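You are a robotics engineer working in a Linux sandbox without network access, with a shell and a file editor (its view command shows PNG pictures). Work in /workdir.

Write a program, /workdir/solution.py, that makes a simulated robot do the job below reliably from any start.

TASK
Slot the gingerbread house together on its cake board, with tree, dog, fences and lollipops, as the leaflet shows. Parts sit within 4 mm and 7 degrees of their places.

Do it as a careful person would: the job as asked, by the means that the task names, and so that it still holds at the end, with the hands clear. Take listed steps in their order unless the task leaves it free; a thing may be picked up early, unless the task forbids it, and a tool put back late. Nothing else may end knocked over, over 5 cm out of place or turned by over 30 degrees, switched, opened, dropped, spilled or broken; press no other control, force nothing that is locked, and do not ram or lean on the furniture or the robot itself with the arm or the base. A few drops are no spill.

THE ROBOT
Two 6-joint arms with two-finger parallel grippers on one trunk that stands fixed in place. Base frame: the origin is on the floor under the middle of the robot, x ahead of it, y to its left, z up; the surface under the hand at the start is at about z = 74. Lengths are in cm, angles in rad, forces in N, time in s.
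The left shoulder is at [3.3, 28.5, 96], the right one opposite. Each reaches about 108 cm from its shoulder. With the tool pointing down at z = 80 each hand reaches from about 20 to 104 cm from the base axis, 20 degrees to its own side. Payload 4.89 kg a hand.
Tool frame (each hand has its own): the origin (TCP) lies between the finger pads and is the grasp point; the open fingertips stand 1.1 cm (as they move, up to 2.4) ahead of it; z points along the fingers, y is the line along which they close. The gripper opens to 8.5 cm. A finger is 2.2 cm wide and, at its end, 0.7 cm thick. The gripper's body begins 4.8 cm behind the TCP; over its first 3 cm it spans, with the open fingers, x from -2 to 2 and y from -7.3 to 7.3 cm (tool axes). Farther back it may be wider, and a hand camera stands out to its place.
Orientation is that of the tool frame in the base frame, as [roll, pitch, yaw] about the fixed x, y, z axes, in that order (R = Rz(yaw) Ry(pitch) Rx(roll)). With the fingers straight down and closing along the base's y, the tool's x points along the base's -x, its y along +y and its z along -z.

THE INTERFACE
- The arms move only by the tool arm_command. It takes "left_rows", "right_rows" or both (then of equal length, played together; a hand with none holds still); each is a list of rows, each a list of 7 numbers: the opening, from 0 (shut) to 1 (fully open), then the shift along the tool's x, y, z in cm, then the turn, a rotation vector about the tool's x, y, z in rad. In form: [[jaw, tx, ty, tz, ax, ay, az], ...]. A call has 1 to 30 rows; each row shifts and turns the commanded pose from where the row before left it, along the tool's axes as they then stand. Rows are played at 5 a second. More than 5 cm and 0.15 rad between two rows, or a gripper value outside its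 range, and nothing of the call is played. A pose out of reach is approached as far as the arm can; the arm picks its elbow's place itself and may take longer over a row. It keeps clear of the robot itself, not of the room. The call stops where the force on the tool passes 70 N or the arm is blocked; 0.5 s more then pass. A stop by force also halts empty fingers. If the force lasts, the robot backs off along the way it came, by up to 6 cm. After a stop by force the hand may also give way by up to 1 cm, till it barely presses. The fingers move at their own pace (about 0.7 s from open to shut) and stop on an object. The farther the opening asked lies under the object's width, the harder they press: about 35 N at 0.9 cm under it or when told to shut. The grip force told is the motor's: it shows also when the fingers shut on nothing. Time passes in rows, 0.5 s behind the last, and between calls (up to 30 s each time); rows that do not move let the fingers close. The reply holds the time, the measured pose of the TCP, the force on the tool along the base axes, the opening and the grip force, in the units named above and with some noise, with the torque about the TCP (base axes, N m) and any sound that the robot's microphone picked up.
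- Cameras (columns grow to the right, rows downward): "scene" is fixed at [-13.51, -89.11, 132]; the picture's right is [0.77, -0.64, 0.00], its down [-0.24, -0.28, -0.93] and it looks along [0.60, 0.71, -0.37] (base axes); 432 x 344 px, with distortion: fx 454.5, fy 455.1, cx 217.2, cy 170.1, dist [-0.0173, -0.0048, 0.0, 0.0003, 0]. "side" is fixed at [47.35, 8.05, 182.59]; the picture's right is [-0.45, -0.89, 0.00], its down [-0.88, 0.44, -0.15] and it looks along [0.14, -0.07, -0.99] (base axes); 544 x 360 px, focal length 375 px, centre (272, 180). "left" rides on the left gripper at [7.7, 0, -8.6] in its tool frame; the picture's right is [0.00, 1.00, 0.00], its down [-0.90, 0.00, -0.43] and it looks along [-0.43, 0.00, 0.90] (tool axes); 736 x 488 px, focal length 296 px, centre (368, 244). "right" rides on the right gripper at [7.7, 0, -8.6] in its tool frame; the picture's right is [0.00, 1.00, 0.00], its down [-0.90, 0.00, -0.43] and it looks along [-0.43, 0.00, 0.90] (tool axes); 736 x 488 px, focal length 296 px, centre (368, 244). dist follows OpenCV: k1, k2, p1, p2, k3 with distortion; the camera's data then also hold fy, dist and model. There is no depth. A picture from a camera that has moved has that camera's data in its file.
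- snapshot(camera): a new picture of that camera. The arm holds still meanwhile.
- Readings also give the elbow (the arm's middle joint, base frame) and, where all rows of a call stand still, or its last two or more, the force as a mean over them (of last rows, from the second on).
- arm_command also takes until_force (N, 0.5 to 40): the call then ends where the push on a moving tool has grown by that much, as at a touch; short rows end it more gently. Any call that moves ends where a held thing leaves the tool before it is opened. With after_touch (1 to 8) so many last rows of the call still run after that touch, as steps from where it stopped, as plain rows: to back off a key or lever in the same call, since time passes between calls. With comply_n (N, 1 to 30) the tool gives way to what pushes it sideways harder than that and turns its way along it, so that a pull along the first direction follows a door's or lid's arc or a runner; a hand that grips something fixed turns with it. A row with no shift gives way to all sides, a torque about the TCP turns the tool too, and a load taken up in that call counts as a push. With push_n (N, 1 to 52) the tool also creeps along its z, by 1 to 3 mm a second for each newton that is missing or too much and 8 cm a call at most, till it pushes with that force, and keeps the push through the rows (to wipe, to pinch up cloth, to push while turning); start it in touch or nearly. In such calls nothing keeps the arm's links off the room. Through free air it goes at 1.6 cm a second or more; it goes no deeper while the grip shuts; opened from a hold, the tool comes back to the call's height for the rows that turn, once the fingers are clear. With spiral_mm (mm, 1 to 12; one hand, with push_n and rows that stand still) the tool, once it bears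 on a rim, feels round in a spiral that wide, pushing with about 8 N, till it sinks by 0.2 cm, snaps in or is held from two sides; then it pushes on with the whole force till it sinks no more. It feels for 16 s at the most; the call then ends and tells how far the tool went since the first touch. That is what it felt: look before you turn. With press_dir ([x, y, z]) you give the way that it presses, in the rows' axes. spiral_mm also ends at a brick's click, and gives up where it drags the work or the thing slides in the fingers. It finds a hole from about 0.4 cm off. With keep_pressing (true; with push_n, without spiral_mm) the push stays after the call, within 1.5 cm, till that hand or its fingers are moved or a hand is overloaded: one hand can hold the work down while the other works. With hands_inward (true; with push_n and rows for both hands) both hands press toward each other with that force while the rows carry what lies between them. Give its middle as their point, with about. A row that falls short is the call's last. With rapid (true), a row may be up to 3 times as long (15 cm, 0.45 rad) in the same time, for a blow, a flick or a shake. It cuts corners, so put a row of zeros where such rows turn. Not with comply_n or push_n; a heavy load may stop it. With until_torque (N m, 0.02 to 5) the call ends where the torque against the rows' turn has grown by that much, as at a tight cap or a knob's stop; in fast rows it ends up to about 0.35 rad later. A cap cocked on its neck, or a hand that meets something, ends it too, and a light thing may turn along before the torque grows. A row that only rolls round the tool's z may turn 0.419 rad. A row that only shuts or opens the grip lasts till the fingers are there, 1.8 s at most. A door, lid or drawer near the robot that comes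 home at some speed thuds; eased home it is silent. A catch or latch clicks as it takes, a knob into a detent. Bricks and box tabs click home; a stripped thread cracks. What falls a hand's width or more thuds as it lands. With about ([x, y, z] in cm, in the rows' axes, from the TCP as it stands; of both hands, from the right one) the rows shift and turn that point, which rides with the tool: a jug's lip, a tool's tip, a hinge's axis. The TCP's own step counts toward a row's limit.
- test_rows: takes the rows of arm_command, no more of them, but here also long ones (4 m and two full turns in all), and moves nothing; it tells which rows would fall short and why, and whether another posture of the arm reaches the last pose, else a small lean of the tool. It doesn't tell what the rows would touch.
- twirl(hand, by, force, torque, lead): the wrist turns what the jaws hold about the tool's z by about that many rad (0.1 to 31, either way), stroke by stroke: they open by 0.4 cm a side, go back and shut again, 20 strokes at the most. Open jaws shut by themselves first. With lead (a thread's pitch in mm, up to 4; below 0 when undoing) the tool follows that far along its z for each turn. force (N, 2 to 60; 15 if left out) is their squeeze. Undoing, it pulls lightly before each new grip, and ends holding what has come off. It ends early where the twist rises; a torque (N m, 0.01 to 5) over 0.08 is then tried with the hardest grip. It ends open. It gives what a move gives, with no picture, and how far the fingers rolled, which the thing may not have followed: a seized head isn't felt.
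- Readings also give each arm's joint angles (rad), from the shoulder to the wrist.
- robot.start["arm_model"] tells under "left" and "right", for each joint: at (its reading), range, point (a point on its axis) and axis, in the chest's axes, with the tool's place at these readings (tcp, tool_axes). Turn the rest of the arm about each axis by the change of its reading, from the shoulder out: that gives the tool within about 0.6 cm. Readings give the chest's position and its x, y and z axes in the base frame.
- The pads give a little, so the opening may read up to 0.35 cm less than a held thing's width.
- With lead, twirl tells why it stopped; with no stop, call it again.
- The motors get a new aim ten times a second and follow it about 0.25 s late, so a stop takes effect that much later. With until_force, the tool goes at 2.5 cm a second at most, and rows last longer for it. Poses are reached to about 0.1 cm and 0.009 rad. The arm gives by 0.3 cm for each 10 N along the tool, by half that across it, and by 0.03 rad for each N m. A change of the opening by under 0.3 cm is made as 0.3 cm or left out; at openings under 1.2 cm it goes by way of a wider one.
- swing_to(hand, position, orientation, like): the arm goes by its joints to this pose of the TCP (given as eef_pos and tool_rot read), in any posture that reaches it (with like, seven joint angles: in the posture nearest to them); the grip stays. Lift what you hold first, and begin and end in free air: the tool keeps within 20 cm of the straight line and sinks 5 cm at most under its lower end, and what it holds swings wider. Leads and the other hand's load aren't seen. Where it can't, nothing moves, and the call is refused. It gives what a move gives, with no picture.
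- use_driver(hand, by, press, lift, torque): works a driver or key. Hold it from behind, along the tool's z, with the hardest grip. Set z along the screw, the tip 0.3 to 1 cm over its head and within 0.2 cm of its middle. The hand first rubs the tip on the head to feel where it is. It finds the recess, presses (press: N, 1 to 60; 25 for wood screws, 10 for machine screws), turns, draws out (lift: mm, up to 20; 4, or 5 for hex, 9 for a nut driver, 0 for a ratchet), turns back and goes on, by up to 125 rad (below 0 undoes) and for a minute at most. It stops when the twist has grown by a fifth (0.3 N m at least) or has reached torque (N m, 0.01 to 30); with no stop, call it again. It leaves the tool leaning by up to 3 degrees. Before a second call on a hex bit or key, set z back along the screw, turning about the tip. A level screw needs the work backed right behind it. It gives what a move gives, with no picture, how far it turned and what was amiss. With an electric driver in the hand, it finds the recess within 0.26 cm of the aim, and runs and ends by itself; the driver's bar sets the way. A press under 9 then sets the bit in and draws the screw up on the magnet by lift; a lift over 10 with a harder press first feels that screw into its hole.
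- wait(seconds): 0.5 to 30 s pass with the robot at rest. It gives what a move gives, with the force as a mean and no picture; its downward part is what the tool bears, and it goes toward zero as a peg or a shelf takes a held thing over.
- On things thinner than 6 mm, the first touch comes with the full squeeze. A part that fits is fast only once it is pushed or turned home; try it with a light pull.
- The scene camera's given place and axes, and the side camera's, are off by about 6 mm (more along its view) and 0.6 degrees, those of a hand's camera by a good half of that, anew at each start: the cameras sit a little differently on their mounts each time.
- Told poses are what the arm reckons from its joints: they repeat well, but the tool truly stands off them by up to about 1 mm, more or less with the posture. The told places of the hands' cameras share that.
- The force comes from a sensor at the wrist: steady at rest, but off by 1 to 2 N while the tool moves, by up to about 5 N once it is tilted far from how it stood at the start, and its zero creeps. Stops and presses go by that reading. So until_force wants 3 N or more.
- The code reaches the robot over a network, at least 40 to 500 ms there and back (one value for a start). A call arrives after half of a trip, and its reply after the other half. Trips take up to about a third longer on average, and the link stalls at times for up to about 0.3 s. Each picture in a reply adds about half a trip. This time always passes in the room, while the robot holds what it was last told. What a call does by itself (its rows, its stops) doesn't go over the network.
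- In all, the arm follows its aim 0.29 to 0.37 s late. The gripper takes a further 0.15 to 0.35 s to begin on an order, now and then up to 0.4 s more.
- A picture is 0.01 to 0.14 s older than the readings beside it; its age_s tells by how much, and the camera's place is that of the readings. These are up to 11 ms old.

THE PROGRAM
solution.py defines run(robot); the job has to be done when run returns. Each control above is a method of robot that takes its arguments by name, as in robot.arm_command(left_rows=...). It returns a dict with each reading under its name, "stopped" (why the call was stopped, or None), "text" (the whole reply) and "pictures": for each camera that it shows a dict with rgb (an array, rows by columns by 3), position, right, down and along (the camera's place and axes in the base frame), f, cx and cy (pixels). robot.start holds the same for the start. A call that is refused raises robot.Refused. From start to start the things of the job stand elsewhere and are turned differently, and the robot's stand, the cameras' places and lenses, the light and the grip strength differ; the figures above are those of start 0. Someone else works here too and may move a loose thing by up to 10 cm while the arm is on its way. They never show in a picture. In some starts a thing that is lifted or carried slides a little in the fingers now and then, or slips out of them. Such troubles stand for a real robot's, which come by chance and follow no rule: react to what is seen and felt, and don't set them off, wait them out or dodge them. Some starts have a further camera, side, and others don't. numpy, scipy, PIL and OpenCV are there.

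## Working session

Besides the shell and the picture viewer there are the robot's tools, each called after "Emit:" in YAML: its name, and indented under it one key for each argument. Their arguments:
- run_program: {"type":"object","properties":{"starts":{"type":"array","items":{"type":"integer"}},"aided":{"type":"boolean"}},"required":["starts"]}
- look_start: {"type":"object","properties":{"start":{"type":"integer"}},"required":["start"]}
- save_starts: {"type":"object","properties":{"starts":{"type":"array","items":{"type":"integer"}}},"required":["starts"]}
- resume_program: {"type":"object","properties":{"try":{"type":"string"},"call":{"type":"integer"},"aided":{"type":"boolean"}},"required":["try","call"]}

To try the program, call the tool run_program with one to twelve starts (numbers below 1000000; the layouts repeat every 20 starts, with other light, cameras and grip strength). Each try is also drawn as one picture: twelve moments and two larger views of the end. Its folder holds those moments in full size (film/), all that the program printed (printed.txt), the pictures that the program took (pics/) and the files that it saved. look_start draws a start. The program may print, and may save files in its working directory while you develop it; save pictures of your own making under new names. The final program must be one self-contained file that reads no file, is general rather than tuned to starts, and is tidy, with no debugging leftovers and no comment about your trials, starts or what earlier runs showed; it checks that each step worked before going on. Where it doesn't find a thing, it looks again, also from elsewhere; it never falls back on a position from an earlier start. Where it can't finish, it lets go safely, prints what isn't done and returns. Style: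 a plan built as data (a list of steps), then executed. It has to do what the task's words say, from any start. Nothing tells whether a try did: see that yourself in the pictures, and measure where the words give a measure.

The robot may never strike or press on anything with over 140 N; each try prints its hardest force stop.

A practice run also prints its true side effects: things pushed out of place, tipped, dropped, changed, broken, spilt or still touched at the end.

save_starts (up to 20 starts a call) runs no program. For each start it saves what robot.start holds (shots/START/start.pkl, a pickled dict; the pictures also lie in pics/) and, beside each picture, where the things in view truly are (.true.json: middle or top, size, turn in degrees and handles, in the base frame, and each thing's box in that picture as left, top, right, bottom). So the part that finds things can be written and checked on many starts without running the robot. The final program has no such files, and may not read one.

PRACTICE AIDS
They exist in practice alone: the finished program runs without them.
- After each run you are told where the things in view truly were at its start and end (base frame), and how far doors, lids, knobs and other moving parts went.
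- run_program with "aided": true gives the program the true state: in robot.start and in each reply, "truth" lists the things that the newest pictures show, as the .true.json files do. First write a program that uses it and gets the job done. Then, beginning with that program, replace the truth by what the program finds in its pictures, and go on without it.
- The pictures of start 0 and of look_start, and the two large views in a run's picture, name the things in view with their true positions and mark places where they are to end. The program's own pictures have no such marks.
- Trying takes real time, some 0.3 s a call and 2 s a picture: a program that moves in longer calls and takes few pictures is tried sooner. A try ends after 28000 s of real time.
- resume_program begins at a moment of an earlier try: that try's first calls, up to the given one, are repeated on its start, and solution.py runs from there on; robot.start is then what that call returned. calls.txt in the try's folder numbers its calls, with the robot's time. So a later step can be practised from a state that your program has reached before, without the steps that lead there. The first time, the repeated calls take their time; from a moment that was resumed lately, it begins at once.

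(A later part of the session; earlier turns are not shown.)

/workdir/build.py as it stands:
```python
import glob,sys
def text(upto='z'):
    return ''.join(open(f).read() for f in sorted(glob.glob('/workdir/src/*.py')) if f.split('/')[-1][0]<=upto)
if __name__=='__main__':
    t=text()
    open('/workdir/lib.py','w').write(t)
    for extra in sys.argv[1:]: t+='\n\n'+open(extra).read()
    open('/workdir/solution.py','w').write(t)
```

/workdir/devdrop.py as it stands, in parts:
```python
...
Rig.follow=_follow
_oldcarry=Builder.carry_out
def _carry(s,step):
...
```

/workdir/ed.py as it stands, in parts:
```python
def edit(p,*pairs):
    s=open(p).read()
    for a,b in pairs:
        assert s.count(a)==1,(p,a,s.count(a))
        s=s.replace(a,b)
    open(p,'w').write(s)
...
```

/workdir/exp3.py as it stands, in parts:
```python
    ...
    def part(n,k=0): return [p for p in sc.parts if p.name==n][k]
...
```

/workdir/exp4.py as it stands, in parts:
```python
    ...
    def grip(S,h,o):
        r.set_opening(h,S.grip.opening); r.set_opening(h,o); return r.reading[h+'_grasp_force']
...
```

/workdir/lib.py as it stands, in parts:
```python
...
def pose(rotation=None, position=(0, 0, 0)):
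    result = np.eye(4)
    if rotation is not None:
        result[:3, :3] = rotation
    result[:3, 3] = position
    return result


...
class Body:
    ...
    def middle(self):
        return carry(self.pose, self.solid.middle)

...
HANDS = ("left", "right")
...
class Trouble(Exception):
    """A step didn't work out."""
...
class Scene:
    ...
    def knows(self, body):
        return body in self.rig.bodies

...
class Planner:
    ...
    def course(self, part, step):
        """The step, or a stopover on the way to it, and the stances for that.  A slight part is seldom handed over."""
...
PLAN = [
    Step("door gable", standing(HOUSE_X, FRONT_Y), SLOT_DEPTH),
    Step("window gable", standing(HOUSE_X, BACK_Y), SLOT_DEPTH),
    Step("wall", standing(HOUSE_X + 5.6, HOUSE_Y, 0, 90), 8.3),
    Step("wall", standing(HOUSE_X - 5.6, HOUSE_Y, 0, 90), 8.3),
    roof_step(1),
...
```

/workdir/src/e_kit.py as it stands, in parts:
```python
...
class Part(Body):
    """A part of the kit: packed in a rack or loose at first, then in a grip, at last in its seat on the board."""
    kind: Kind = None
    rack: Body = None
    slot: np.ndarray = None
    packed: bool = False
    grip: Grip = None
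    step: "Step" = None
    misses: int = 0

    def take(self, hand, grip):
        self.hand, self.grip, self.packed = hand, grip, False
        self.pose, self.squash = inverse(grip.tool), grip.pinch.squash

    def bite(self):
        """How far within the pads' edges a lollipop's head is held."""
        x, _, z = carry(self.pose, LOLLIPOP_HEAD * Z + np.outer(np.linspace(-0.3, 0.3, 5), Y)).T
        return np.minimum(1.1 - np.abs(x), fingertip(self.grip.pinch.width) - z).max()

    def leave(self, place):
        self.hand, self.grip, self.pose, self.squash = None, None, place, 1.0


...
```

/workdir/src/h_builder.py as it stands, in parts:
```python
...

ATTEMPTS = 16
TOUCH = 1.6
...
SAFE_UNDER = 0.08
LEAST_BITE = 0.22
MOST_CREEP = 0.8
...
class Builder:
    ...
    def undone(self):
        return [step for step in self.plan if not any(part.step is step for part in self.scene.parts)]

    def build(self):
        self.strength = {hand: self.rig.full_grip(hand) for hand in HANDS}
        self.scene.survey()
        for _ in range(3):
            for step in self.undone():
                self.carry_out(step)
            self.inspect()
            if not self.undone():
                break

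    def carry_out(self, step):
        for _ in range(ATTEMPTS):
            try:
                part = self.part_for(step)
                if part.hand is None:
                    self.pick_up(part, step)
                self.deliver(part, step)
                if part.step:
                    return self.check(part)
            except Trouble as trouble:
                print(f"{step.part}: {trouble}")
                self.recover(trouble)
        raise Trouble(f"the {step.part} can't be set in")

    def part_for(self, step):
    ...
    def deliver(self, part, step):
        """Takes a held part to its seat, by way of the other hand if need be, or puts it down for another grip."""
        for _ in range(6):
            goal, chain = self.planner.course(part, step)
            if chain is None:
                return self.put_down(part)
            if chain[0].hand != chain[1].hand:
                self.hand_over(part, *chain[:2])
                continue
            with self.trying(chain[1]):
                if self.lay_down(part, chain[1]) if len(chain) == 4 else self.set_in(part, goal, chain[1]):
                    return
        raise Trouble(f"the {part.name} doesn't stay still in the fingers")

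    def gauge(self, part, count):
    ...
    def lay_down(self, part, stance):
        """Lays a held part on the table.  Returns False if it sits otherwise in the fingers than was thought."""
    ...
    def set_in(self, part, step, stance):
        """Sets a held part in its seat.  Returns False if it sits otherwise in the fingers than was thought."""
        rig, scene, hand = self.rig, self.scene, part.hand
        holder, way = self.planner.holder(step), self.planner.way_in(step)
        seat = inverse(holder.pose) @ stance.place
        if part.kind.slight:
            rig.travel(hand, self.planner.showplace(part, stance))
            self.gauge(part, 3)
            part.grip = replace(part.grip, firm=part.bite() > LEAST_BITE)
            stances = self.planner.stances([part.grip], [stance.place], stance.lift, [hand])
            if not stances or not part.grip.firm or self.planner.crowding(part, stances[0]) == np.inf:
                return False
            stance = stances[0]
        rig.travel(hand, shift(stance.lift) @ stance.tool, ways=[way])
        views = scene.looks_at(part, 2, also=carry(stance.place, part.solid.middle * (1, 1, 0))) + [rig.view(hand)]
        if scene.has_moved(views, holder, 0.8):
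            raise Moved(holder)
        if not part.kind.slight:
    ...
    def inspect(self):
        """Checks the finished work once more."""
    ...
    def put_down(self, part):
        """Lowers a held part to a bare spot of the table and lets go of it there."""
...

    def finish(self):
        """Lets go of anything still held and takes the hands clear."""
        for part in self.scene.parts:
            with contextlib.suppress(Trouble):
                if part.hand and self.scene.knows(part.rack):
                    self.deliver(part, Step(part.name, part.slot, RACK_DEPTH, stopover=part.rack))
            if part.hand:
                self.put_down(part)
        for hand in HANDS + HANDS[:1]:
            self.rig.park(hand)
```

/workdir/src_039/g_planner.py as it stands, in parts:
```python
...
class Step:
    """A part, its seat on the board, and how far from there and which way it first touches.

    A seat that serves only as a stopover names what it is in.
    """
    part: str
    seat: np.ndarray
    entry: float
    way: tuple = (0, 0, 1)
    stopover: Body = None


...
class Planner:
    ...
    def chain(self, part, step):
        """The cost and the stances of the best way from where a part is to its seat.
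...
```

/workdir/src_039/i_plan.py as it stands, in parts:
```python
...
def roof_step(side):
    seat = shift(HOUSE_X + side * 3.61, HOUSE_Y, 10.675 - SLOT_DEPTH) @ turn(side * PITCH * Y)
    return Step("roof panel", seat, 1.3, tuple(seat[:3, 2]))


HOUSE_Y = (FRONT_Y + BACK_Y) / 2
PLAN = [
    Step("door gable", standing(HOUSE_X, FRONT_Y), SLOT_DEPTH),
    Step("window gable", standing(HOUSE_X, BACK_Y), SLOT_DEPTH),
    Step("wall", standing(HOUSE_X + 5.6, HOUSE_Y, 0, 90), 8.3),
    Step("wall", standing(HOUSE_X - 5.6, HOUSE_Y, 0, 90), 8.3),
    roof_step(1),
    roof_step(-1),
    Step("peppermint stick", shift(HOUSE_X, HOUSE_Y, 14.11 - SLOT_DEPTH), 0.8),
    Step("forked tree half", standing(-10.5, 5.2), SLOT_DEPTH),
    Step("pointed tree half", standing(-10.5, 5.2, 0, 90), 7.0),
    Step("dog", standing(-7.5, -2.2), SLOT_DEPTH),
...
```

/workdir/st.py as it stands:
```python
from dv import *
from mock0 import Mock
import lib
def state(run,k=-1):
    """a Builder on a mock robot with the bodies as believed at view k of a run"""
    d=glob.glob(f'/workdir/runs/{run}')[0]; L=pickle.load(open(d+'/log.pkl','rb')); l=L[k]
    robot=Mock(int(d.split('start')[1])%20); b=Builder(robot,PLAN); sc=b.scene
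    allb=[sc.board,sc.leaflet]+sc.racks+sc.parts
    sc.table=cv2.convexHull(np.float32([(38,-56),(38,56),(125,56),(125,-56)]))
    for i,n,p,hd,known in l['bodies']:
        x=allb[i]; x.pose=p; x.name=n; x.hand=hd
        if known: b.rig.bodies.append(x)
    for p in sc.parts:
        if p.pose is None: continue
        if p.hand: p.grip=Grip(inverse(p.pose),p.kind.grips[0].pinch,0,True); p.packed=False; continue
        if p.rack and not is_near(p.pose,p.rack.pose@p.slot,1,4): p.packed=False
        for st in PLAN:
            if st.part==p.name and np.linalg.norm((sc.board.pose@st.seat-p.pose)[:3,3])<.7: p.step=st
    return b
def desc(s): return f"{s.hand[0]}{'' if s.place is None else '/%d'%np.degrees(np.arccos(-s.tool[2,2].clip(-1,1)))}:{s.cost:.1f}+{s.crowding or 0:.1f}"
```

```bash
cd /workdir && cat > t50.py <<'E'
from st import *
b=state('039_start41',-1)
for p in b.scene.parts: print(p.name, p.step is not None, None if p.pose is None else p.middle.round(1), b.scene.knows(p))
p=[p for p in b.scene.parts if p.name.startswith('pointed')][0]
print(p.pose.round(2))
st=[s for s in PLAN if s.part==p.name][0]
g,c=b.planner.course(p,st); print(g is st, c and list(map(desc,c)))
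E
python3 build.py && python3 t50.py; grep -n "DROP\|GIVEN\|TROUBLE" runs/039_start41/trace.txt | cut -c1-160 | head -40
```

```text
door gable True [63.  -4.1 81.8] True
window gable True [71.  -3.3 81.8] True
wall True [67.6 -9.2 80.1] True
wall True [66.5  1.9 80.1] True
forked tree half True [67.8 13.  79.4] True
pointed tree half False [ 73.5 -26.1  79.5] True
dog True [60.7  9.5 78.5] True
fence True [54.3 13.  77.4] True
fence True [55.   6.2 77.4] True
roof panel True [67.5 -8.  86.9] True
roof panel True [66.6  0.7 86.9] True
red lollipop True [56.  -0.3 78.9] True
yellow lollipop True [56.9 -9.1 78.9] True
peppermint stick True [67.  -3.7 89.3] True
[[ -0.36  -0.64  -0.68  76.67]
 [  0.93  -0.24  -0.27 -24.83]
 [  0.01  -0.73   0.69  76.28]
 [  0.     0.     0.     1.  ]]
True ['l/46:1.4+0.0', 'l/0:0.0+1.8']
294:[181]   DROP wall share 0.53 [70.21 18.67 98.34]
296:[184]   TROUBLE the left hand didn't get there: the held thing left the tool
603:[441]   DROP roof panel share 0.26 [50.9  33.46 81.55]
604:[444]   TROUBLE the left hand didn't get there: the held thing left the tool
686:[509]   DROP peppermint stick share 0.00 [ 63.6  -29.27  79.24]
687:[512]   TROUBLE the right hand didn't get there: the held thing left the tool
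833:[637]   DROP pointed tree half share 0.37 [ 77.01 -24.68  99.02]
835:[640]   TROUBLE the right hand didn't get there: the held thing left the tool
976:[727]  TROUBLE the pointed tree half can't be set in
977:[727] GIVEN UP the pointed tree half can't be set in
1050:[794]   DROP fence share 0.37 [ 67.29 -22.7   96.24]
1052:[797]   TROUBLE the right hand didn't get there: the held thing left the tool
```

```bash
cd /workdir && ls start0/pics; ls *.png pics 2>/dev/null | head -50
```

```text
000_left.json
000_left.png
000_right.json
000_right.png
000_scene.json
000_scene.png
000_side.json
000_side.png
pics:
a.png
b.png
sides.png
```

```bash
cd /workdir && cp -r src src_040 && python3 - <<'E'
from ed import *
edit('src/h_builder.py',
('LEAST_BITE = 0.22','LEAST_BITE = 0.2'),
('''        for _ in range(3):
            for step in self.undone():
                self.carry_out(step)
            self.inspect()
''','''        for _ in range(ROUNDS):
            for step in self.undone():
                if not any(earlier.part in step.needs for earlier in self.undone()):
                    self.carry_out(step)
            self.inspect()
'''),
('ATTEMPTS = 16','ROUNDS = 3\nATTEMPTS = 14'),
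('''    def carry_out(self, step):
        for _''','''    def carry_out(self, step):
        """Tries a step again and again; if it can't be done now, it is left for the next round."""
        for _'''),
('''        raise Trouble(f"the {step.part} can't be set in")
''','''        self.empty_hands()
'''),
('''                if self.lay_down(part, chain[1]) if len(chain) == 4 else self.set_in(part, goal, chain[1]):
                    return
''','''                if self.lay_down(part, chain[1]) if len(chain) == 4 else self.set_in(part, goal, chain[1]):
                    return
            self.planner.failures.append(chain[1])
'''),
('''            part.grip = replace(part.grip, firm=part.bite() > LEAST_BITE)
''','''            part.grip = replace(part.grip, firm=part.bite() > LEAST_BITE - 0.12 * part.poor_grips)
            part.poor_grips += not part.grip.firm
'''),
('''    def finish(self):
        """Lets go of anything still held and takes the hands clear."""
        for part''','''    def empty_hands(self):
        """Puts anything still held back in its rack or on the table."""
        for part'''),
('''                self.put_down(part)
        for hand in HANDS + HANDS[:1]:''','''                self.put_down(part)

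    def finish(self):
        self.empty_hands()
        for hand in HANDS + HANDS[:1]:'''))
edit('src/e_kit.py',('    misses: int = 0\n','    misses: int = 0\n    poor_grips: int = 0\n'))
edit('src/g_planner.py',
('''    A seat that serves only as a stopover names what it is in.
''','''    It `needs` some parts in their seats first.  A seat that serves only as a stopover names what it is in.
'''),
('    way: tuple = (0, 0, 1)\n','    way: tuple = (0, 0, 1)\n    needs: tuple = ()\n'))
edit('src/i_plan.py',
('tuple(seat[:3, 2]))','tuple(seat[:3, 2]), needs=("wall",))'),
('HOUSE_X + 5.6, HOUSE_Y, 0, 90), 8.3)','HOUSE_X + 5.6, HOUSE_Y, 0, 90), 8.3, needs=GABLES)'),
('HOUSE_X - 5.6, HOUSE_Y, 0, 90), 8.3)','HOUSE_X - 5.6, HOUSE_Y, 0, 90), 8.3, needs=GABLES)'),
('SLOT_DEPTH), 0.8),','SLOT_DEPTH), 0.8, needs=("roof panel",)),'),
('0, 90), 7.0),','0, 90), 7.0, needs=("forked tree half",)),'),
('PLAN = [','GABLES = ("door gable", "window gable")\nPLAN = ['))
s=open('devdrop.py').read(); open('devdrop.py','w').write(s[:s.index('_oldcarry=')])
E
python3 build.py && cat src/a_geometry.py | head -40; cat summ.py; cat mock1.py
```

```text
"""Slots a gingerbread house together on its cake board with two arms.

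Every thing on the table has a solid model.  The models are fitted to the edges
in the hand cameras' pictures, and the same models are used to choose grips and
paths that keep clear.  The job is the list PLAN at the end of the file.
Lengths are in cm, angles in rad; poses are 4 x 4 matrices.
"""
import contextlib
import functools
import itertools
from dataclasses import dataclass, field, replace

import cv2
import numpy as np
from scipy.linalg import block_diag
from scipy.spatial.transform import Rotation

# ------------------------------------------------------------------ poses

DEG = np.pi / 180
X, Y, Z = np.eye(3)


def pose(rotation=None, position=(0, 0, 0)):
    result = np.eye(4)
    if rotation is not None:
        result[:3, :3] = rotation
    result[:3, 3] = position
    return result


def shift(*offset):
    return pose(None, offset[0] if len(offset) == 1 else offset)


def turn(vector):
    return pose(cv2.Rodrigues(np.asarray(vector, float))[0])


def inverse(a):
import sys,re,glob
for run in sys.argv[1:]:
  for d in sorted(glob.glob(f'runs/{run}')):
    L=open(d+'/trace.txt').read().split('\n'); print(d[5:]); out=[]; cur=None
    for i,l in enumerate(L):
        m=re.match(r'\[(\d+)\] carry_out (.*) t=',l)
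        if m: cur=dict(n=m.group(2)[:6],c=int(m.group(1)),g=None,rows=0,sets=0,tr=0,grip=''); out.append(cur)
        if not cur: continue
        if 'gauge' in l and cur['g'] is None:
            for k in L[i+1:i+6]:
                m=re.search(r'fit \[.*?\] (?!cake).*?=(\S+) \[(.*?)\]\[(.*?)\]',k)
                if m:
                    t=[float(x) for x in m.group(2).split()]; r=[float(x) for x in m.group(3).split()]
                    cur['g']=f"{m.group(1)}({t[0]:.1f},{t[2]:.1f},{max(r,key=abs):.0f})"; break
        if re.match(r'    [ -]\d',l): cur['rows']+=1
        if ' set_in' in l: cur['sets']+=1
        if 'recover' in l: cur['tr']+=1
    print('  '+' | '.join(f"{c['n']} {c['g']} r{c['rows']}"+(f" S{c['sets']}" if c['sets']>1 else '')+(f" T{c['tr']}" if c['tr'] else '') for c in out))
import sys,time,lib
from mock0 import *
from dv import truth_bodies
def setup(n):
    robot=Mock(n); T=robot.start['truth']
    def survey(s):
        B=truth_bodies(T); s.board.pose=B['cake board'].pose; s.racks[0].pose=B['garden rack'].pose; s.racks[1].pose=B['house rack'].pose
        s.leaflet.pose=pickle.load(open('leaflets.pkl','rb'))[n%20]
        s.table=cv2.convexHull(np.float32([(40,-62),(40,62),(125,62),(125,-62)]))
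        roofs=[B['roof panel'].pose,B["roof panel'"].pose]
        s.rig.bodies=[s.board,s.leaflet]+s.racks
        for p in s.parts:
            if p.rack: p.pose=p.rack.pose@p.slot
            elif 'roof' in p.name: p.pose=roofs.pop()
            s.rig.bodies+=[p]*(p.pose is not None)
        for p in s.parts:
            if p.pose is None:
                t=[t for t in T if t['name']==p.name][0]; best=[]
                for yaw in (0,180,90,270):
                    for sg in (1,-1):
                        if 'stick' in p.name:
                            if yaw%180: continue
                            P=shift(t['centre'])@turn((t['yaw']+yaw)*DEG*Z)@turn(sg*t['tilt']*DEG*X)
                        else:
                            if yaw%180: continue
                            P=shift(t['centre'])@turn((t['yaw']+yaw)*DEG*Z)@turn(sg*t['tilt']*DEG*X)@shift(0,0,-3.7)
                        best.append((min(min(clearance(p.solid,P,b.solid,b.pose,.0) for b in s.rig.bodies),carry(P,p.solid.skin)[:,2].min()-74),len(best),P))
                p.pose=max(best)[2]; s.rig.bodies.append(p)
    Scene.survey=survey
    Scene.choose=lambda *a,**k:True
    Scene.has_moved=lambda *a,**k:False
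    Scene.adjust=lambda *a,**k:Match(100,100)
    Scene.gauge=lambda *a,**k:None
    Builder.holds=lambda *a:True
    Builder.pinch=lambda s,h,p,o:s.rig.set_opening(h,p.width) or True
    return robot
def desc(s): return f"{s.hand[0]}{'' if s.place is None else '/%d'%np.degrees(np.arccos(-s.tool[2,2].clip(-1,1)))}:{s.cost:.1f}+{s.crowding or 0:.1f}"
Scene.line_up=lambda *a,**k:None
Scene.sighted=lambda s,v,p:s.rig.where(p)
old=Planner.course
def stances(s,part,step):
    r=old(s,part,step); c=r[1]
    if c and sys._getframe(1).f_code.co_name=='pick_up' and (r[0] is not step or len(c)>2 or c[0].hand!=c[1].hand or sum(x.cost+(x.crowding or 0) for x in c)>3.5): print(f' {part.name[:6]}[',' '.join(map(desc,c)),']',end='',sep='')
    return r
Planner.course=stances
if __name__=='__main__':
    for n in map(int,sys.argv[1:]):
        t=time.time(); robot=setup(n); lib.ATTEMPTS=6; print('START',n,end=''); run(robot); print(f'calls {robot.calls} pics {robot.pics} sim {robot.r["time"]:.0f} cpu {time.time()-t:.0f}',flush=True)
```

```bash
cd /workdir && sed -n 40,400p src/a_geometry.py; cat src/c_vision.py
```

```text
def inverse(a):
    return np.linalg.inv(a)


def carry(a, points):
    return np.asarray(points, float) @ a[:3, :3].T + a[:3, 3]


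def rotation_vector(a):
    m = a[:3, :3]
    sine = np.array([m[2, 1] - m[1, 2], m[0, 2] - m[2, 0], m[1, 0] - m[0, 1]]) / 2
    cosine = (np.trace(m) - 1) / 2
    if cosine < -0.999:
        return cv2.Rodrigues(np.ascontiguousarray(m))[0].ravel()
    size = np.linalg.norm(sine)
    return sine if size < 1e-9 else sine / size * np.arctan2(size, cosine)


def from_step(step):
    """The pose for a shift and a rotation vector, given as six numbers."""
    return shift(step[:3]) @ turn(step[3:])


def to_step(a):
    return np.r_[a[:3, 3], rotation_vector(a)]


def gap(a, b):
    """The distance and the angle between two poses."""
    step = to_step(inverse(a) @ b)
    return np.linalg.norm(step[:3]), np.linalg.norm(step[3:])


def is_near(a, b, distance, angle):
    return max(np.divide(gap(a, b), (distance, angle))) < 1


def between(a, b, share):
    return a @ from_step(share * to_step(inverse(a) @ b))


def about(point, vector):
    """A turn about an axis through the given point."""
    return shift(point) @ turn(vector) @ shift(-np.asarray(point, float))


def unit(vector):
    return vector / np.maximum(np.linalg.norm(vector, axis=-1, keepdims=True), 1e-12)


def axes(y, z, position=(0, 0, 0)):
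    """The pose with this z axis and its y axis as near to y as can be."""
    z = unit(np.asarray(z, float))
    x = unit(np.cross(y, z))
    return pose(np.column_stack([x, np.cross(z, x), z]), position)


def turns(vectors):
    """The poses for many rotation vectors."""
    result = np.tile(np.eye(4), (len(vectors), 1, 1))
    result[:, :3, :3] = Rotation.from_rotvec(vectors).as_matrix()
    return result


def doubt(sizes, frame=np.eye(4)):
    """The weights for a pose that may be off by so much along and about the axes of a frame fixed to it."""
    back = frame[:3, :3].T
    scaled = np.block([[back, back @ np.cross(frame[:3, 3], np.eye(3))], [0 * back, back]]) / np.c_[list(sizes)]
    return scaled.T @ scaled


# ----------------------------------------------------------------- solids

FLAT = np.eye(3)
UPRIGHT = np.column_stack([X, Z, -Y])
SIDEWAYS = np.column_stack([Y, Z, X])


def box(x0, x1, y0, y1):
    return [(x0, y0), (x1, y0), (x1, y1), (x0, y1)]


def centred(x, y, length, width):
    return box(x - length / 2, x + length / 2, y - width / 2, y + width / 2)


def circle(x, y, radius, corners=16):
    angles = np.arange(corners) * 2 * np.pi / corners
    radius *= 2 / (1 + np.cos(np.pi / corners))
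    return list(zip(x + radius * np.cos(angles), y + radius * np.sin(angles)))


def mirrored(half):
    """The closed outline whose right half is given from the bottom up."""
    return list(half) + [(-x, y) for x, y in reversed(half) if x > 0]


def clipped(length, width, corner):
    x, y = length / 2, width / 2
    return mirrored([(x - corner, -y), (x, corner - y), (x, y - corner), (x - corner, y)])


class Prism:
    """An outline with holes, drawn out from low to high along the third of its axes."""

    def __init__(self, rings, low, high, tone=None, basis=FLAT, creases=False):
        self.low, self.high, self.tone, self.basis, self.creases = low, high, tone, basis, creases
        self.rings = []
        for index, ring in enumerate(rings):
            ring = np.array(ring, float)
            area = np.sum(ring[:, 0] * np.roll(ring[:, 1], -1) - ring[:, 1] * np.roll(ring[:, 0], -1))
            self.rings.append(ring if (area > 0) == (index == 0) else ring[::-1])
        self.starts = np.vstack(self.rings)
        self.sides = np.vstack([np.roll(ring, -1, 0) - ring for ring in self.rings])
        self.least = np.r_[self.starts.min(0), low]
        self.most = np.r_[self.starts.max(0), high]

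    def moved(self, offset):
        u, v, w = offset @ self.basis
        return Prism([ring + (u, v) for ring in self.rings], self.low + w, self.high + w, self.tone, self.basis)

    def _inside(self, points):
        u, v = points[:, :1] - self.starts[:, 0], points[:, 1:2] - self.starts[:, 1]
        du, dv = self.sides.T
        straddles = (v >= 0) != (v >= dv)
        return (straddles & ((u * dv - v * du) * dv < 0)).sum(1) % 2 == 1

    def distance(self, points, within):
        """Signed distance of the points; beyond `within` it is only a lower bound."""
        local = points @ self.basis
        result = np.linalg.norm(np.maximum(np.maximum(self.least - local, local - self.most), 0), axis=1)
        near = np.flatnonzero(result < within)
        if len(near):
            local = local[near]
            offsets = local[:, None, :2] - self.starts
            share = np.clip((offsets * self.sides).sum(2) / (self.sides ** 2).sum(1), 0, 1)
            across = np.sqrt(((offsets - share[..., None] * self.sides) ** 2).sum(2).min(1))
            across[self._inside(local)] *= -1
            along = np.maximum(self.low - local[:, 2], local[:, 2] - self.high)
            result[near] = (np.hypot(np.maximum(across, 0), np.maximum(along, 0))
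                            + np.minimum(np.maximum(across, along), 0))
        return result

    def first_hit(self, origin, rays):
        """How many of its own lengths each ray runs before it meets the prism."""
        origin, rays = origin @ self.basis, rays @ self.basis
        rays = np.where(np.abs(rays) < 1e-9, 1e-9, rays)
        a, b = (self.least - 1e-4 - origin) / rays, (self.most + 1e-4 - origin) / rays
        enter, leave = np.maximum(np.minimum(a, b).max(1), 0), np.maximum(a, b).min(1)
        result = np.full(len(rays), np.inf)
        near = np.flatnonzero(enter < leave)
        if len(near):
            rays, enter, leave = rays[near], enter[near], leave[near]
            offsets = self.starts - origin[:2]
            cross = rays[:, :1] * self.sides[:, 1] - rays[:, 1:2] * self.sides[:, 0]
            cross = np.where(np.abs(cross) < 1e-12, 1e-12, cross)
            run = (offsets[:, 0] * self.sides[:, 1] - offsets[:, 1] * self.sides[:, 0]) / cross
            share = (offsets[:, 0] * rays[:, 1:2] - offsets[:, 1] * rays[:, :1]) / cross
            meets = (share >= 0) & (share <= 1) & (run >= enter[:, None]) & (run <= leave[:, None])
            result[near] = np.where(self._inside(origin + rays * enter[:, None]), enter,
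                                    np.where(meets, run, np.inf).min(1))
        return result

    def edges(self, spacing):
        """Rows of point, tangent, the normals of both faces there, and whether it is a top edge."""
        rows = []
        for ring in self.rings:
            sides = np.c_[np.roll(ring, -1, 0) - ring, np.zeros(len(ring))]
            normals = unit(np.cross(sides, Z))
            for corner, side, normal, before in zip(ring, sides, normals, np.roll(normals, 1, 0)):
                count = max(1, round(np.linalg.norm(side) / spacing))
                for share in (np.arange(count) + 0.5) / count:
                    for level, cap in ((self.low, -Z), (self.high, Z)):
                        rows.append(np.r_[np.r_[corner, level] + share * side, unit(side), cap, normal,
                                          self.creases and cap[2] > 0])
                if np.cross(before, normal)[2] > 0:
                    count = max(3, round((self.high - self.low) / spacing))
                    for share in (np.arange(count) + 1) / (count + 1):
                        rows.append(np.r_[corner, self.low + share * (self.high - self.low), Z, before, normal, 0])
        rows = np.array(rows)
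        rows[:, :12] = (rows[:, :12].reshape(-1, 3) @ self.basis.T).reshape(-1, 12)
        return rows

    def filling(self):
        """Points spread through the prism, or over its top if that has creases."""
        points = np.random.default_rng(0).uniform(self.least, self.most, (400, 3))
        points[:, 2] = self.high if self.creases else points[:, 2]
        return points[self._inside(points)][:150 if self.creases else 70] @ self.basis.T

    def seen_area(self, directions):
        """About how large the prism looks along these unit vectors."""
        face = abs(np.sum(self.starts[:, 0] * self.sides[:, 1] - self.starts[:, 1] * self.sides[:, 0])) / 2
        side = 0 if self.creases else np.sqrt(face) * (self.high - self.low)
        cosine = np.abs(directions @ self.basis[:, 2]).clip(0, 1)
        return face * cosine + side * np.sqrt(1 - cosine ** 2)


class Solid:
    """A union of prisms.  Those with a tone are looked for in pictures."""

    def __init__(self, prisms, spacing=0.35):
        self.prisms = prisms
        self.shown = [prism for prism in prisms if prism.tone]
        parts = [prism.edges(spacing) for prism in prisms]
        rows = np.vstack(parts)
        tones = np.concatenate([[prism.tone or ""] * len(part) for prism, part in zip(prisms, parts)])
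        self.outline = rows[:, :3]
        self.middle = (self.outline.min(0) + self.outline.max(0)) / 2
        self.radius = np.linalg.norm(self.outline - self.middle, axis=1).max()
        self.edges, self.tones = rows[tones != ""], tones[tones != ""]
        _, spread = np.unique(np.floor(self.outline / 0.6), axis=0, return_index=True)
        self.skin = self.outline[spread]

    def distance(self, points, within=3.0):
        return np.min([prism.distance(points, within) for prism in self.prisms], 0)


@dataclass(eq=False)
class Body:
    """A solid somewhere: in the base frame, or in the tool frame of the hand that holds it.

    Between the fingers a soft thing is squashed to a share of its size.
    """
    solid: Solid
    pose: np.ndarray
    name: str = ""
    hand: str = None
    squash: float = field(default=1.0, kw_only=True)

    @property
    def middle(self):
        return carry(self.pose, self.solid.middle)

    def level_doubt(self, *sizes):
        """The doubt along and about the base's axes, at the body's middle."""
        return doubt(sizes, inverse(self.pose) @ shift(self.middle))


def clearance(first, first_pose, second, second_pose, within=3.0):
    """The gap between two solids, told exactly up to `within`; below zero they overlap."""
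    relative = inverse(second_pose) @ first_pose
    apart = np.linalg.norm(carry(relative, first.middle) - second.middle) - first.radius - second.radius
    if apart > within:
        return within
    return min(within, second.distance(carry(relative, first.skin), within).min(),
               first.distance(carry(inverse(relative), second.skin), within).min())


# --------------------------------------------------------------- pictures

# For each tone, boxes of hue (degrees), saturation and brightness as a multiple of the table's.
WHITE = ((-99, 399), (-1, 0.11), (0.85, 9))
TONES = {
    "biscuit": [((14, 31), (0.15, 2), (0.1, 9))],
    "wood": [((31, 64), (0.27, 0.64), (0.35, 9))],
    "fir": [((76, 140), (0.30, 2), (0.1, 1.6))],
    "white": [WHITE],
    "red": [((-30, 13), (0.22, 2), (0.2, 9))],
    "yellow": [((41, 66), (0.36, 2), (0.5, 9)), ((38, 66), (0.58, 2), (0.1, 9))],
    "stem": [((-99, 399), (-1, 0.11), (0.7, 9)), ((15, 80), (-1, 0.22), (0.7, 9)), ((175, 260), (-1, 0.25), (0.6, 9))],
    "mint": [WHITE, ((-30, 16), (0.05, 2), (0.3, 9))],
    "paper": [((-99, 399), (-1, 0.10), (0.6, 9)), ((0, 80), (-1, 0.16), (0.8, 9))],
    "table": [((92, 155), (0.11, 0.29), (0.25, 1.7))],
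}
SOFTNESS = np.float32([2.5, 0.035, 0.15])
TABLE_COLOUR = np.float32([0.866, 1.07, 0.882])
CONTRASTS = np.float32([[1, 0, 0.12], [-1, -0.7, 0.22], [0, 0.7, 0.06]])
GAMMA = 2.2


def shades(colours):
    """Hue, saturation and brightness of balanced colours."""
    result = cv2.cvtColor(np.float32(colours).reshape(1, -1, 3), cv2.COLOR_RGB2HSV).reshape(colours.shape)
    result[..., 0] = (result[..., 0] + 60) % 360 - 60
    return result


def likeness(shade, tone):
    """How well shades match a tone, from 0 to 1."""
    within = [(np.minimum(shade - low, high - shade) / SOFTNESS).min(-1)
              for low, high in np.float32(TONES[tone]).transpose(0, 2, 1)]
    return np.clip(0.5 + np.max(within, 0) / 2, 0, 1)


@dataclass(eq=False)
class Mount:
    """Where a camera sits in its tool frame, by how much that may be off, and its colour gains."""
    pose: np.ndarray
    margin: float = 0.9
    gains: np.ndarray = None

    def balance(self, pictures):
        """Sets the gains so that the green table in these pictures gets its own colour."""
        colours = np.vstack([np.float32(rgb[::4, ::4]).reshape(-1, 3) for rgb in pictures])
        hue, saturation, brightness = shades(colours).T
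        green = (np.abs(hue - 125) < 45) & (np.abs(saturation - 0.2) < 0.1) & (brightness > 60)
        self.gains = TABLE_COLOUR / (np.median(colours[green], 0) if green.any() else 130 * TABLE_COLOUR)


class View:
    """One picture of a hand camera, with the state of both hands at that moment."""

    def __init__(self, hand, picture, tools, openings, mount):
        self.hand, self.tools, self.openings, self.mount = hand, tools, openings, mount
        self.focal, self.centre = picture["f"], np.array([picture["cx"], picture["cy"]]) - 0.5
        self.rgb = np.asarray(picture["rgb"])
        self.size = np.array(self.rgb.shape[1::-1])
        self.error = np.eye(4)

    def light(self):
        """The picture in linear light, balanced and a little smoothed."""
        return cv2.GaussianBlur(np.float32((self.rgb + 1.0) * self.mount.gains) ** GAMMA, (0, 0), 0.6)

    def shade(self):
        return shades(self.light ** (1 / GAMMA))

    @property
    def camera(self):
        return self.tools[self.hand] @ self.error @ self.mount.pose

    def where(self, body):
        """The body's pose in the base frame when the picture was taken."""
        if body.hand is None:
            return body.pose
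        tool = self.tools[body.hand] @ (self.error if body.hand == self.hand else np.eye(4))
        return tool * (1, body.squash, 1, 1) @ body.pose

    def pixels(self, seen):
        """Pixels of points that are given in the camera's frame."""
        return seen[..., :2] / np.maximum(seen[..., 2:], 1e-3) * self.focal + self.centre

    def project(self, points):
        return self.pixels(carry(inverse(self.camera), points))

    def rays(self, pixels):
        flat = (np.asarray(pixels, float) - self.centre) / self.focal
        return np.concatenate([flat, np.ones_like(flat[..., :1])], -1) @ self.camera[:3, :3].T

    def on_level(self, pixels, height):
        rays, eye = self.rays(pixels), self.camera[:3, 3]
        return eye + rays * (height - eye[2]) / np.minimum(rays[..., 2:], -1e-3)

    def framed(self, pixels, border=3):
        return ((pixels > border) & (pixels < self.size - 1 - border)).all(-1)

    def grippers(self):
        return [Body(gripper(self.openings[hand], self.mount.margin if hand == self.hand else 0.25), np.eye(4),
                     hand=hand) for hand in self.tools]

    def cast(self, rays, bodies):
< truncated lines 354-361 >
...ahead @ ahead - np.maximum(directions @ into[:3, :3].T @ ahead, 0) ** 2
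            near = np.flatnonzero(beside < body.solid.radius ** 2 + 0.5)
            for prism in body.solid.prisms if len(near) else ():
                hits = prism.first_hit(eye, local[near])
                closer = hits < run[near]
                run[near[closer]], tones[near[closer]] = hits[closer], prism.tone or ""
        return run, tones


def sample(image, pixels, border=cv2.BORDER_REPLICATE):
    return cv2.remap(image, pixels.astype(np.float32), None, cv2.INTER_LINEAR, borderMode=border)


def visible_edges(view, body, others):
    """Indices of the body's edge points that the view should show against another tone."""
    solid = body.solid
    into_camera = inverse(view.camera) @ view.where(body)
    points, first, second = solid.edges[:, :3], solid.edges[:, 6:9], solid.edges[:, 9:12]
    to_eye = unit(inverse(into_camera)[:3, 3] - points)
    a, b = (first * to_eye).sum(1), (second * to_eye).sum(1)
    crease = solid.edges[:, 12] > 0
    seen = carry(into_camera, points)
    index = np.flatnonzero(np.where(crease, a > 0.15, (a > 0) != (b > 0)) & (seen[:, 2] > 2)
                           & view.framed(view.pixels(seen), 5))
    if not len(index):
        return index
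    blockers = [other for other in others if other is not body] + view.grippers()
    pixels, normals, lengths = edge_pixels(view, body, index)
    depth = seen[index, 2]
    lifted = carry(view.where(body), points[index] + 0.04 * (first[index] + second[index]))
    own_run, _ = view.cast(lifted - view.camera[:3, 3], [body])
    run, tones = view.cast(view.rays(np.vstack([pixels - 2 * normals, pixels + 2.5 * normals])), blockers)
    behind_run, behind = view.cast(view.rays(pixels + 2.5 * normals), [body])
    (inner_run, outer_run), outer = run.reshape(2, -1), tones[len(index):]
    outer = np.where(behind_run < outer_run, behind, outer)
    clear = (own_run > 1) & (np.minimum(inner_run, outer_run) > depth - 0.25) & (lengths > 0.25)
    return index[clear & (crease[index] | (outer != solid.tones[index]))]


def edge_pixels(view, body, index):
    """Pixels of edge points, the outward normals there and how much the edges are foreshortened."""
    edges = body.solid.edges[index]
    into_camera = inverse(view.camera) @ view.where(body)
    seen = carry(into_camera, edges[:, :3])
    pixels = view.pixels(seen)
    along = view.pixels(carry(into_camera, edges[:, :3] + 0.01 * edges[:, 3:6])) - pixels
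    outward = edges[:, 9:12] + edges[:, 6:9] * (edges[:, 12:] == 0)
    out = view.pixels(carry(into_camera, edges[:, :3] + 0.01 * outward)) - pixels
    normals = unit(along[:, ::-1] * (1, -1))
    normals *= np.where((normals * out).sum(1) < 0, -1, 1)[:, None]
    return pixels, normals, np.linalg.norm(along, axis=1) * seen[:, 2] / (0.01 * view.focal)


def find_edges(view, pixels, normals, tones, creases, reach):
    """Searches along the normals for where each tone ends.  Returns the offsets and their strengths."""
    offsets = np.arange(-reach - 3, reach + 3.01, 0.5)
    light = sample(view.light, pixels[:, None] + offsets[:, None] * normals[:, None])
    colours = light ** (1 / GAMMA)
    inner = shades((colours[:, :-12] + 2 * colours[:, 2:-10]) / 3)
    outer = shades((colours[:, 12:] + 2 * colours[:, 10:-2]) / 3)
    change = np.log((colours[:, 3:-9] + 0.03) / (colours[:, 9:-3] + 0.03)) @ CONTRASTS
    strength = np.linalg.norm(change, axis=2)
    score = np.tanh(strength / 0.25)
    for tone in np.unique(tones):
        rows = tones == tone
        darker = np.clip(np.log(inner[rows, :, 2] / outer[rows, :, 2]) / 0.25, 0, 1)
        score[rows] *= likeness(inner[rows], tone)
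        if tone != "stem":
            score[rows] *= np.maximum(1 - likeness(outer[rows], tone), darker * creases[rows, None])
    best = np.argmax(score * (1 + 0.3 * strength.clip(0, 1)) * (1 - 0.4 * (offsets[6:-6] / reach) ** 2), 1)
    rows = np.arange(len(pixels))
    centre = best + 6
    direction = light[rows, centre - 4] - light[rows, centre + 4]
    window = light[rows[:, None], centre[:, None] + np.arange(-6, 7)]
    profile = (window * direction[:, None]).sum(2)
    slope = np.maximum(profile[:, :-2] - profile[:, 2:], 0)
    peak = np.argmax(slope[:, 2:-2], 1) + 2
    slope = np.maximum(slope - 0.4 * slope[rows, peak][:, None], 0) * (np.abs(np.arange(11) - peak[:, None]) <= 3)
    middle = (slope * (np.arange(11) - 5)).sum(1) / np.maximum(slope.sum(1), 1e-9)
    return offsets[centre] + middle / 2, score[rows, best]


def creep(first, second, body):
    """By how many pixels the outline of a held body has moved between two views of its own hand."""
    index = visible_edges(first, body, [])
    index = index[body.solid.tones[index] == body.solid.shown[0].tone]
    if len(index) < 10:
        return 0.0
    pixels, normals, _ = edge_pixels(first, body, index)
    (before, clear), (after, still) = (find_edges(view, pixels, normals, body.solid.tones[index],
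                                                  np.zeros(len(index), bool), 6) for view in (first, second))
    return np.percentile(np.where(still > 0.2, np.abs(after - before), 6)[clear >= np.median(clear)], 60)


@dataclass
class Match:
    """How many of a body's edge points should show, and how many of them were found in place."""
    expected: int = 0
    found: int = 0

    @property
    def share(self):
        return self.found / max(self.expected, 1)


def fit(views, free, others=(), reaches=(8, 4, 2), loose_views=None, mounts=None):
    """Moves bodies until their edges lie on those in the pictures.

    `free` maps each body to the doubt of its pose, `loose_views` does so for the
    hands' poses in the views and `mounts` for the cameras in the hands.  Returns
    a Match for each body.
    """
    unknowns = ([(body, "pose", weights) for body, weights in free.items()]
                + [(view, "error", weights) for view, weights in (loose_views or {}).items()]
                + [(mount, "pose", weights) for mount, weights in (mounts or {}).items()])
    columns = {id(owner): slice(6 * k, 6 * k + 6) for k, (owner, _, _) in enumerate(unknowns)}
    first = [getattr(owner, name) for owner, name, _ in unknowns]
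    prior = block_diag(*[weights for _, _, weights in unknowns])
    bodies = list(free) + [body for body in others if body not in free]
    matches = {}
    for reach in reaches:
        found = []
        matches = {body: Match() for body in free}
        for view, body in itertools.product(views, free):
            index = visible_edges(view, body, bodies)
            if len(index):
                pixels, normals, _ = edge_pixels(view, body, index)
                offsets, scores = find_edges(view, pixels, normals, body.solid.tones[index],
                                             body.solid.edges[index, 12] > 0, reach)
                good = scores > 0.2
                matches[body].expected += len(index)
                found.append((view, body, body.solid.edges[index[good], :3],
                              (pixels + offsets[:, None] * normals)[good], normals[good], scores[good]))
        for scale in (reach, reach / 2, max(reach / 4, 0.5), max(reach / 4, 0.5)):
            matrix = prior.copy()
            vector = -prior @ np.concatenate([to_step(inverse(start) @ getattr(owner, name))
                                              for start, (owner, name, _) in zip(first, unknowns)])
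            for match in matches.values():
                match.found = 0
            for view, body, points, targets, normals, scores in found:
                residuals, jacobian = _linearise(view, body, points, targets, normals, columns, len(prior))
                weights = scores / (1 + (residuals / scale) ** 2) ** 2
                matrix += jacobian.T @ (jacobian * weights[:, None])
                vector -= jacobian.T @ (residuals * weights)
                matches[body].found += int((np.abs(residuals) < 1.2).sum())
            step = np.linalg.solve(matrix, vector)
            for owner, name, _ in unknowns:
                setattr(owner, name, getattr(owner, name) @ from_step(step[columns[id(owner)]]))
    return matches


def _linearise(view, body, points, targets, normals, columns, count):
    into_camera = inverse(view.camera) @ view.where(body)
    seen = carry(into_camera, points)
    residuals = ((view.pixels(seen) - targets) * normals).sum(1)
    slope = np.c_[normals, -(normals * seen[:, :2]).sum(1) / seen[:, 2]] * view.focal / seen[:, 2:]
    jacobian = np.zeros((len(points), count))

    def enter(owner, frame, sign):
        if id(owner) in columns:
            local = slope @ frame[:3, :3]
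            jacobian[:, columns[id(owner)]] = sign * np.c_[local, np.cross(carry(inverse(frame), seen), local)]

    enter(body, into_camera, 1)
    enter(view.mount, np.eye(4), -1)
    if body.hand != view.hand:
        enter(view, inverse(view.mount.pose), -1)
    return residuals, jacobian


class Clues:
    """What a view shows of some tones beyond what the known bodies and the table account for."""
    STEP = 4

    def __init__(self, view, known, tones):
        self.view, self.into = view, inverse(view.camera)
        columns, rows = view.size // self.STEP
        grid = np.stack(np.meshgrid(np.arange(columns), np.arange(rows)), -1).reshape(-1, 2)
        run, expected = view.cast(view.rays((grid + 0.5) * self.STEP - 0.5), list(known) + view.grippers())
        self.depth = np.float32(np.minimum(run, 999).reshape(rows, columns))
        shade = cv2.resize(view.shade, None, fx=0.5, fy=0.5, interpolation=cv2.INTER_NEAREST_EXACT)

        def region(tone, growth=1):
            mask = cv2.dilate(np.uint8(expected == tone).reshape(rows, columns), np.ones((growth, growth)))
            return cv2.resize(mask, shade.shape[1::-1], interpolation=cv2.INTER_NEAREST)

        def showing(tone):
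            return likeness(shade, tone) * (cv2.dilate(likeness(shade, "red"), np.ones((9, 9))) if tone == "mint" else 1)

        usual = sum(region(tone) * likeness(shade, tone) for tone in np.unique(expected) if tone)
        self.maps = {tone: np.float32((showing(tone) - usual) * (1 - (region(tone, 3) | region("", 3)))) for tone in tones}

    def at(self, points, tone):
        """For rows of points, from 1 where the tone shows there to -1 where the view passes through, and if in sight."""
        seen = carry(self.into, points)
        pixels = self.view.pixels(seen)
        in_sight = (sample(self.depth, (pixels + 0.5) / self.STEP - 0.5) > seen[..., 2] - 1) & self.view.framed(pixels, 0)
        return sample(self.maps[tone], (pixels - 1) / 2) * in_sight, in_sight


def evidence(clues, points, tone):
    """What the views that have these points in sight say of the tone there, on the whole."""
    values, sights = np.sum([clue.at(points, tone) for clue in clues], 0)
    return values / (sights + 2)


def support(clues, solid, poses):
    """The area that the solid accounts for in a mean view that has it in sight, at each of these poses."""
    total, views = np.zeros((2, len(poses)))
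    for prism, clue in itertools.product(solid.shown, clues):
        points = prism.filling @ poses[:, :3, :3].transpose(0, 2, 1) + poses[:, None, :3, 3]
        directions = np.einsum("ni,nij->nj", unit(points[:, 0] - clue.view.camera[:3, 3]), poses[:, :3, :3])
        values, sights = clue.at(points, prism.tone)
        total += prism.seen_area(directions) * values.mean(1)
        views += sights.mean(1) / len(solid.shown)
    return total / (views + 2)


def arranged(solid, rotations, middles):
    """Poses with these rotations that have the solid's middle at these points, or clear of the table."""
    poses = rotations.copy()
    poses[:, :3, 3] = middles - poses[:, :3, :3] @ solid.middle
    poses[:, 2, 3] = np.maximum(poses[:, 2, 3], TABLE - (poses[:, 2, :3] @ solid.skin.T).min(1))
    return poses


def polish(clues, solid, start, spread):
    """Searches about a pose, so far along and about the base's axes, for the one with the most support."""
    random, best, area = np.random.default_rng(0), start, 0
    for scale in (1, 1, 0.6, 0.4, 0.25, 0.15):
        steps = random.normal(size=(120, 6)) * spread * scale
        steps[0] = 0
        poses = arranged(solid, turns(steps[:, 3:]) @ best, carry(best, solid.middle) + steps[:, :3])
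        areas = support(clues, solid, poses)
        best, area = poses[areas.argmax()], areas.max()
    return area, best


YAWS = turns(np.arange(36)[:, None] * 10 * DEG * Z)
ANY_TURN = np.concatenate([YAWS @ turn(angle * DEG * axis) for angle, axis in ((0, X), (90, X), (-90, X), (90, Y))]
                          + [turns(Rotation.random(1200, 0).as_rotvec())])
CELL = 0.6
GRID = np.stack(np.meshgrid(np.arange(20, 135, CELL), np.arange(-70, 70, CELL), [TABLE], indexing="ij"), -1)[:, :, 0]


def table_outline(views):
    """The corners of the table's top, as far as the views show it."""
    bare = [sample(likeness(view.shade, "table"), view.project(GRID), cv2.BORDER_CONSTANT) > 0.6 for view in views]
    _, labels, sizes, _ = cv2.connectedComponentsWithStats(cv2.erode(np.uint8(np.any(bare, 0)), np.ones((3, 3))))
    large = 1 + np.flatnonzero(sizes[1:, cv2.CC_STAT_AREA] > 400)
    return cv2.convexHull(np.float32(GRID[np.isin(labels, large), :2])) if len(large) else None


def search(clues, solid, table, level=False):
    """The likeliest poses of a solid over the table, best first; a level one stands upright on the table."""
    prism, random = solid.shown[0], np.random.default_rng(0)
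    heights = [prism.filling[:, 2].mean() - solid.skin[:, 2].min()] if level else [0.6, 1.6, 2.8, 4.2, 6, 9, 13]
    size = np.sqrt(prism.seen_area(np.eye(3)).max())
    top = cv2.fillConvexPoly(np.zeros(GRID.shape[:2]), np.int32((table - GRID[0, 0, :2])[..., ::-1] / CELL), 1)
    votes = np.array([cv2.GaussianBlur(evidence(clues, GRID + height * Z, prism.tone).clip(0, 1) * top,
                                       (0, 0), size / CELL / 3) for height in heights])
    rotations = np.tile(YAWS, (20, 1, 1)) if level else ANY_TURN
    reach = 0.1 * size + 0.3
    spread = np.array((reach, reach, 0, 0, 0, 0.08) if level else (reach, reach, 0.5, 0.12, 0.12, 0.12))
    found = []
    while len(found) < 12 and votes.max() > 0.03:
        layer, row, column = np.unravel_index(votes.argmax(), votes.shape)
        votes[:, np.linalg.norm(GRID - GRID[row, column], axis=2) < 0.8 * size + 1] = 0
        middles = (GRID[row, column] + heights[layer] * Z + rotations[:, :3, :3] @ (solid.middle - prism.filling.mean(0))
                   + level * random.normal(size=(len(rotations), 3)) * spread[:3])
        poses = arranged(solid, rotations, middles * (1, 1, not level))
        found += [polish(clues, solid, poses[index], spread) for index in np.argsort(-support(clues, solid, poses))[:4]]
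    found.sort(key=lambda item: -item[0])
    return [place for area, place in found[:12] if area > 0.4 * abs(found[0][0])]
```

```bash
cd /workdir && awk 'length>120{print FILENAME":"FNR": "length}' src/*.py; python3 -m pyflakes lib.py 2>&1 | head; python3 - <<'E'
import re,ast
t=open('lib.py').read(); tree=ast.parse(t)
names=set()
for n in ast.walk(tree):
    if isinstance(n,(ast.FunctionDef,ast.ClassDef)): names.add(n.name)
    if isinstance(n,ast.Name) and isinstance(n.ctx,ast.Store): names.add(n.id)
    if isinstance(n,ast.Attribute) and isinstance(n.ctx,ast.Store): names.add(n.attr)
    if isinstance(n,ast.arg): names.add(n.arg)
print([n for n in names if len(re.findall(r'\b%s\b'%n,t))<2])
E
```

```text
src/b_models.py:113: 131
src/c_vision.py:301: 121
src/c_vision.py:304: 123
src/c_vision.py:307: 121
src/c_vision.py:310: 122
src/c_vision.py:382: 121
src/d_motion.py:280: 124
src/d_motion.py:290: 121
src/d_motion.py:317: 121
src/d_motion.py:352: 122
src/d_motion.py:400: 123
src/e_kit.py:115: 122
src/f_scene.py:38: 121
src/f_scene.py:72: 125
src/f_scene.py:73: 124
src/f_scene.py:82: 123
src/f_scene.py:173: 121
src/f_scene.py:221: 124
src/f_scene.py:230: 121
src/f_scene.py:348: 122
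src/f_scene.py:377: 125
src/g_planner.py:110: 124
src/g_planner.py:210: 122
src/g_planner.py:239: 128
src/g_planner.py:243: 125
src/g_planner.py:264: 121
src/g_planner.py:293: 121
src/h_builder.py:269: 121
python3.13: No module named pyflakes
['on_level']
```

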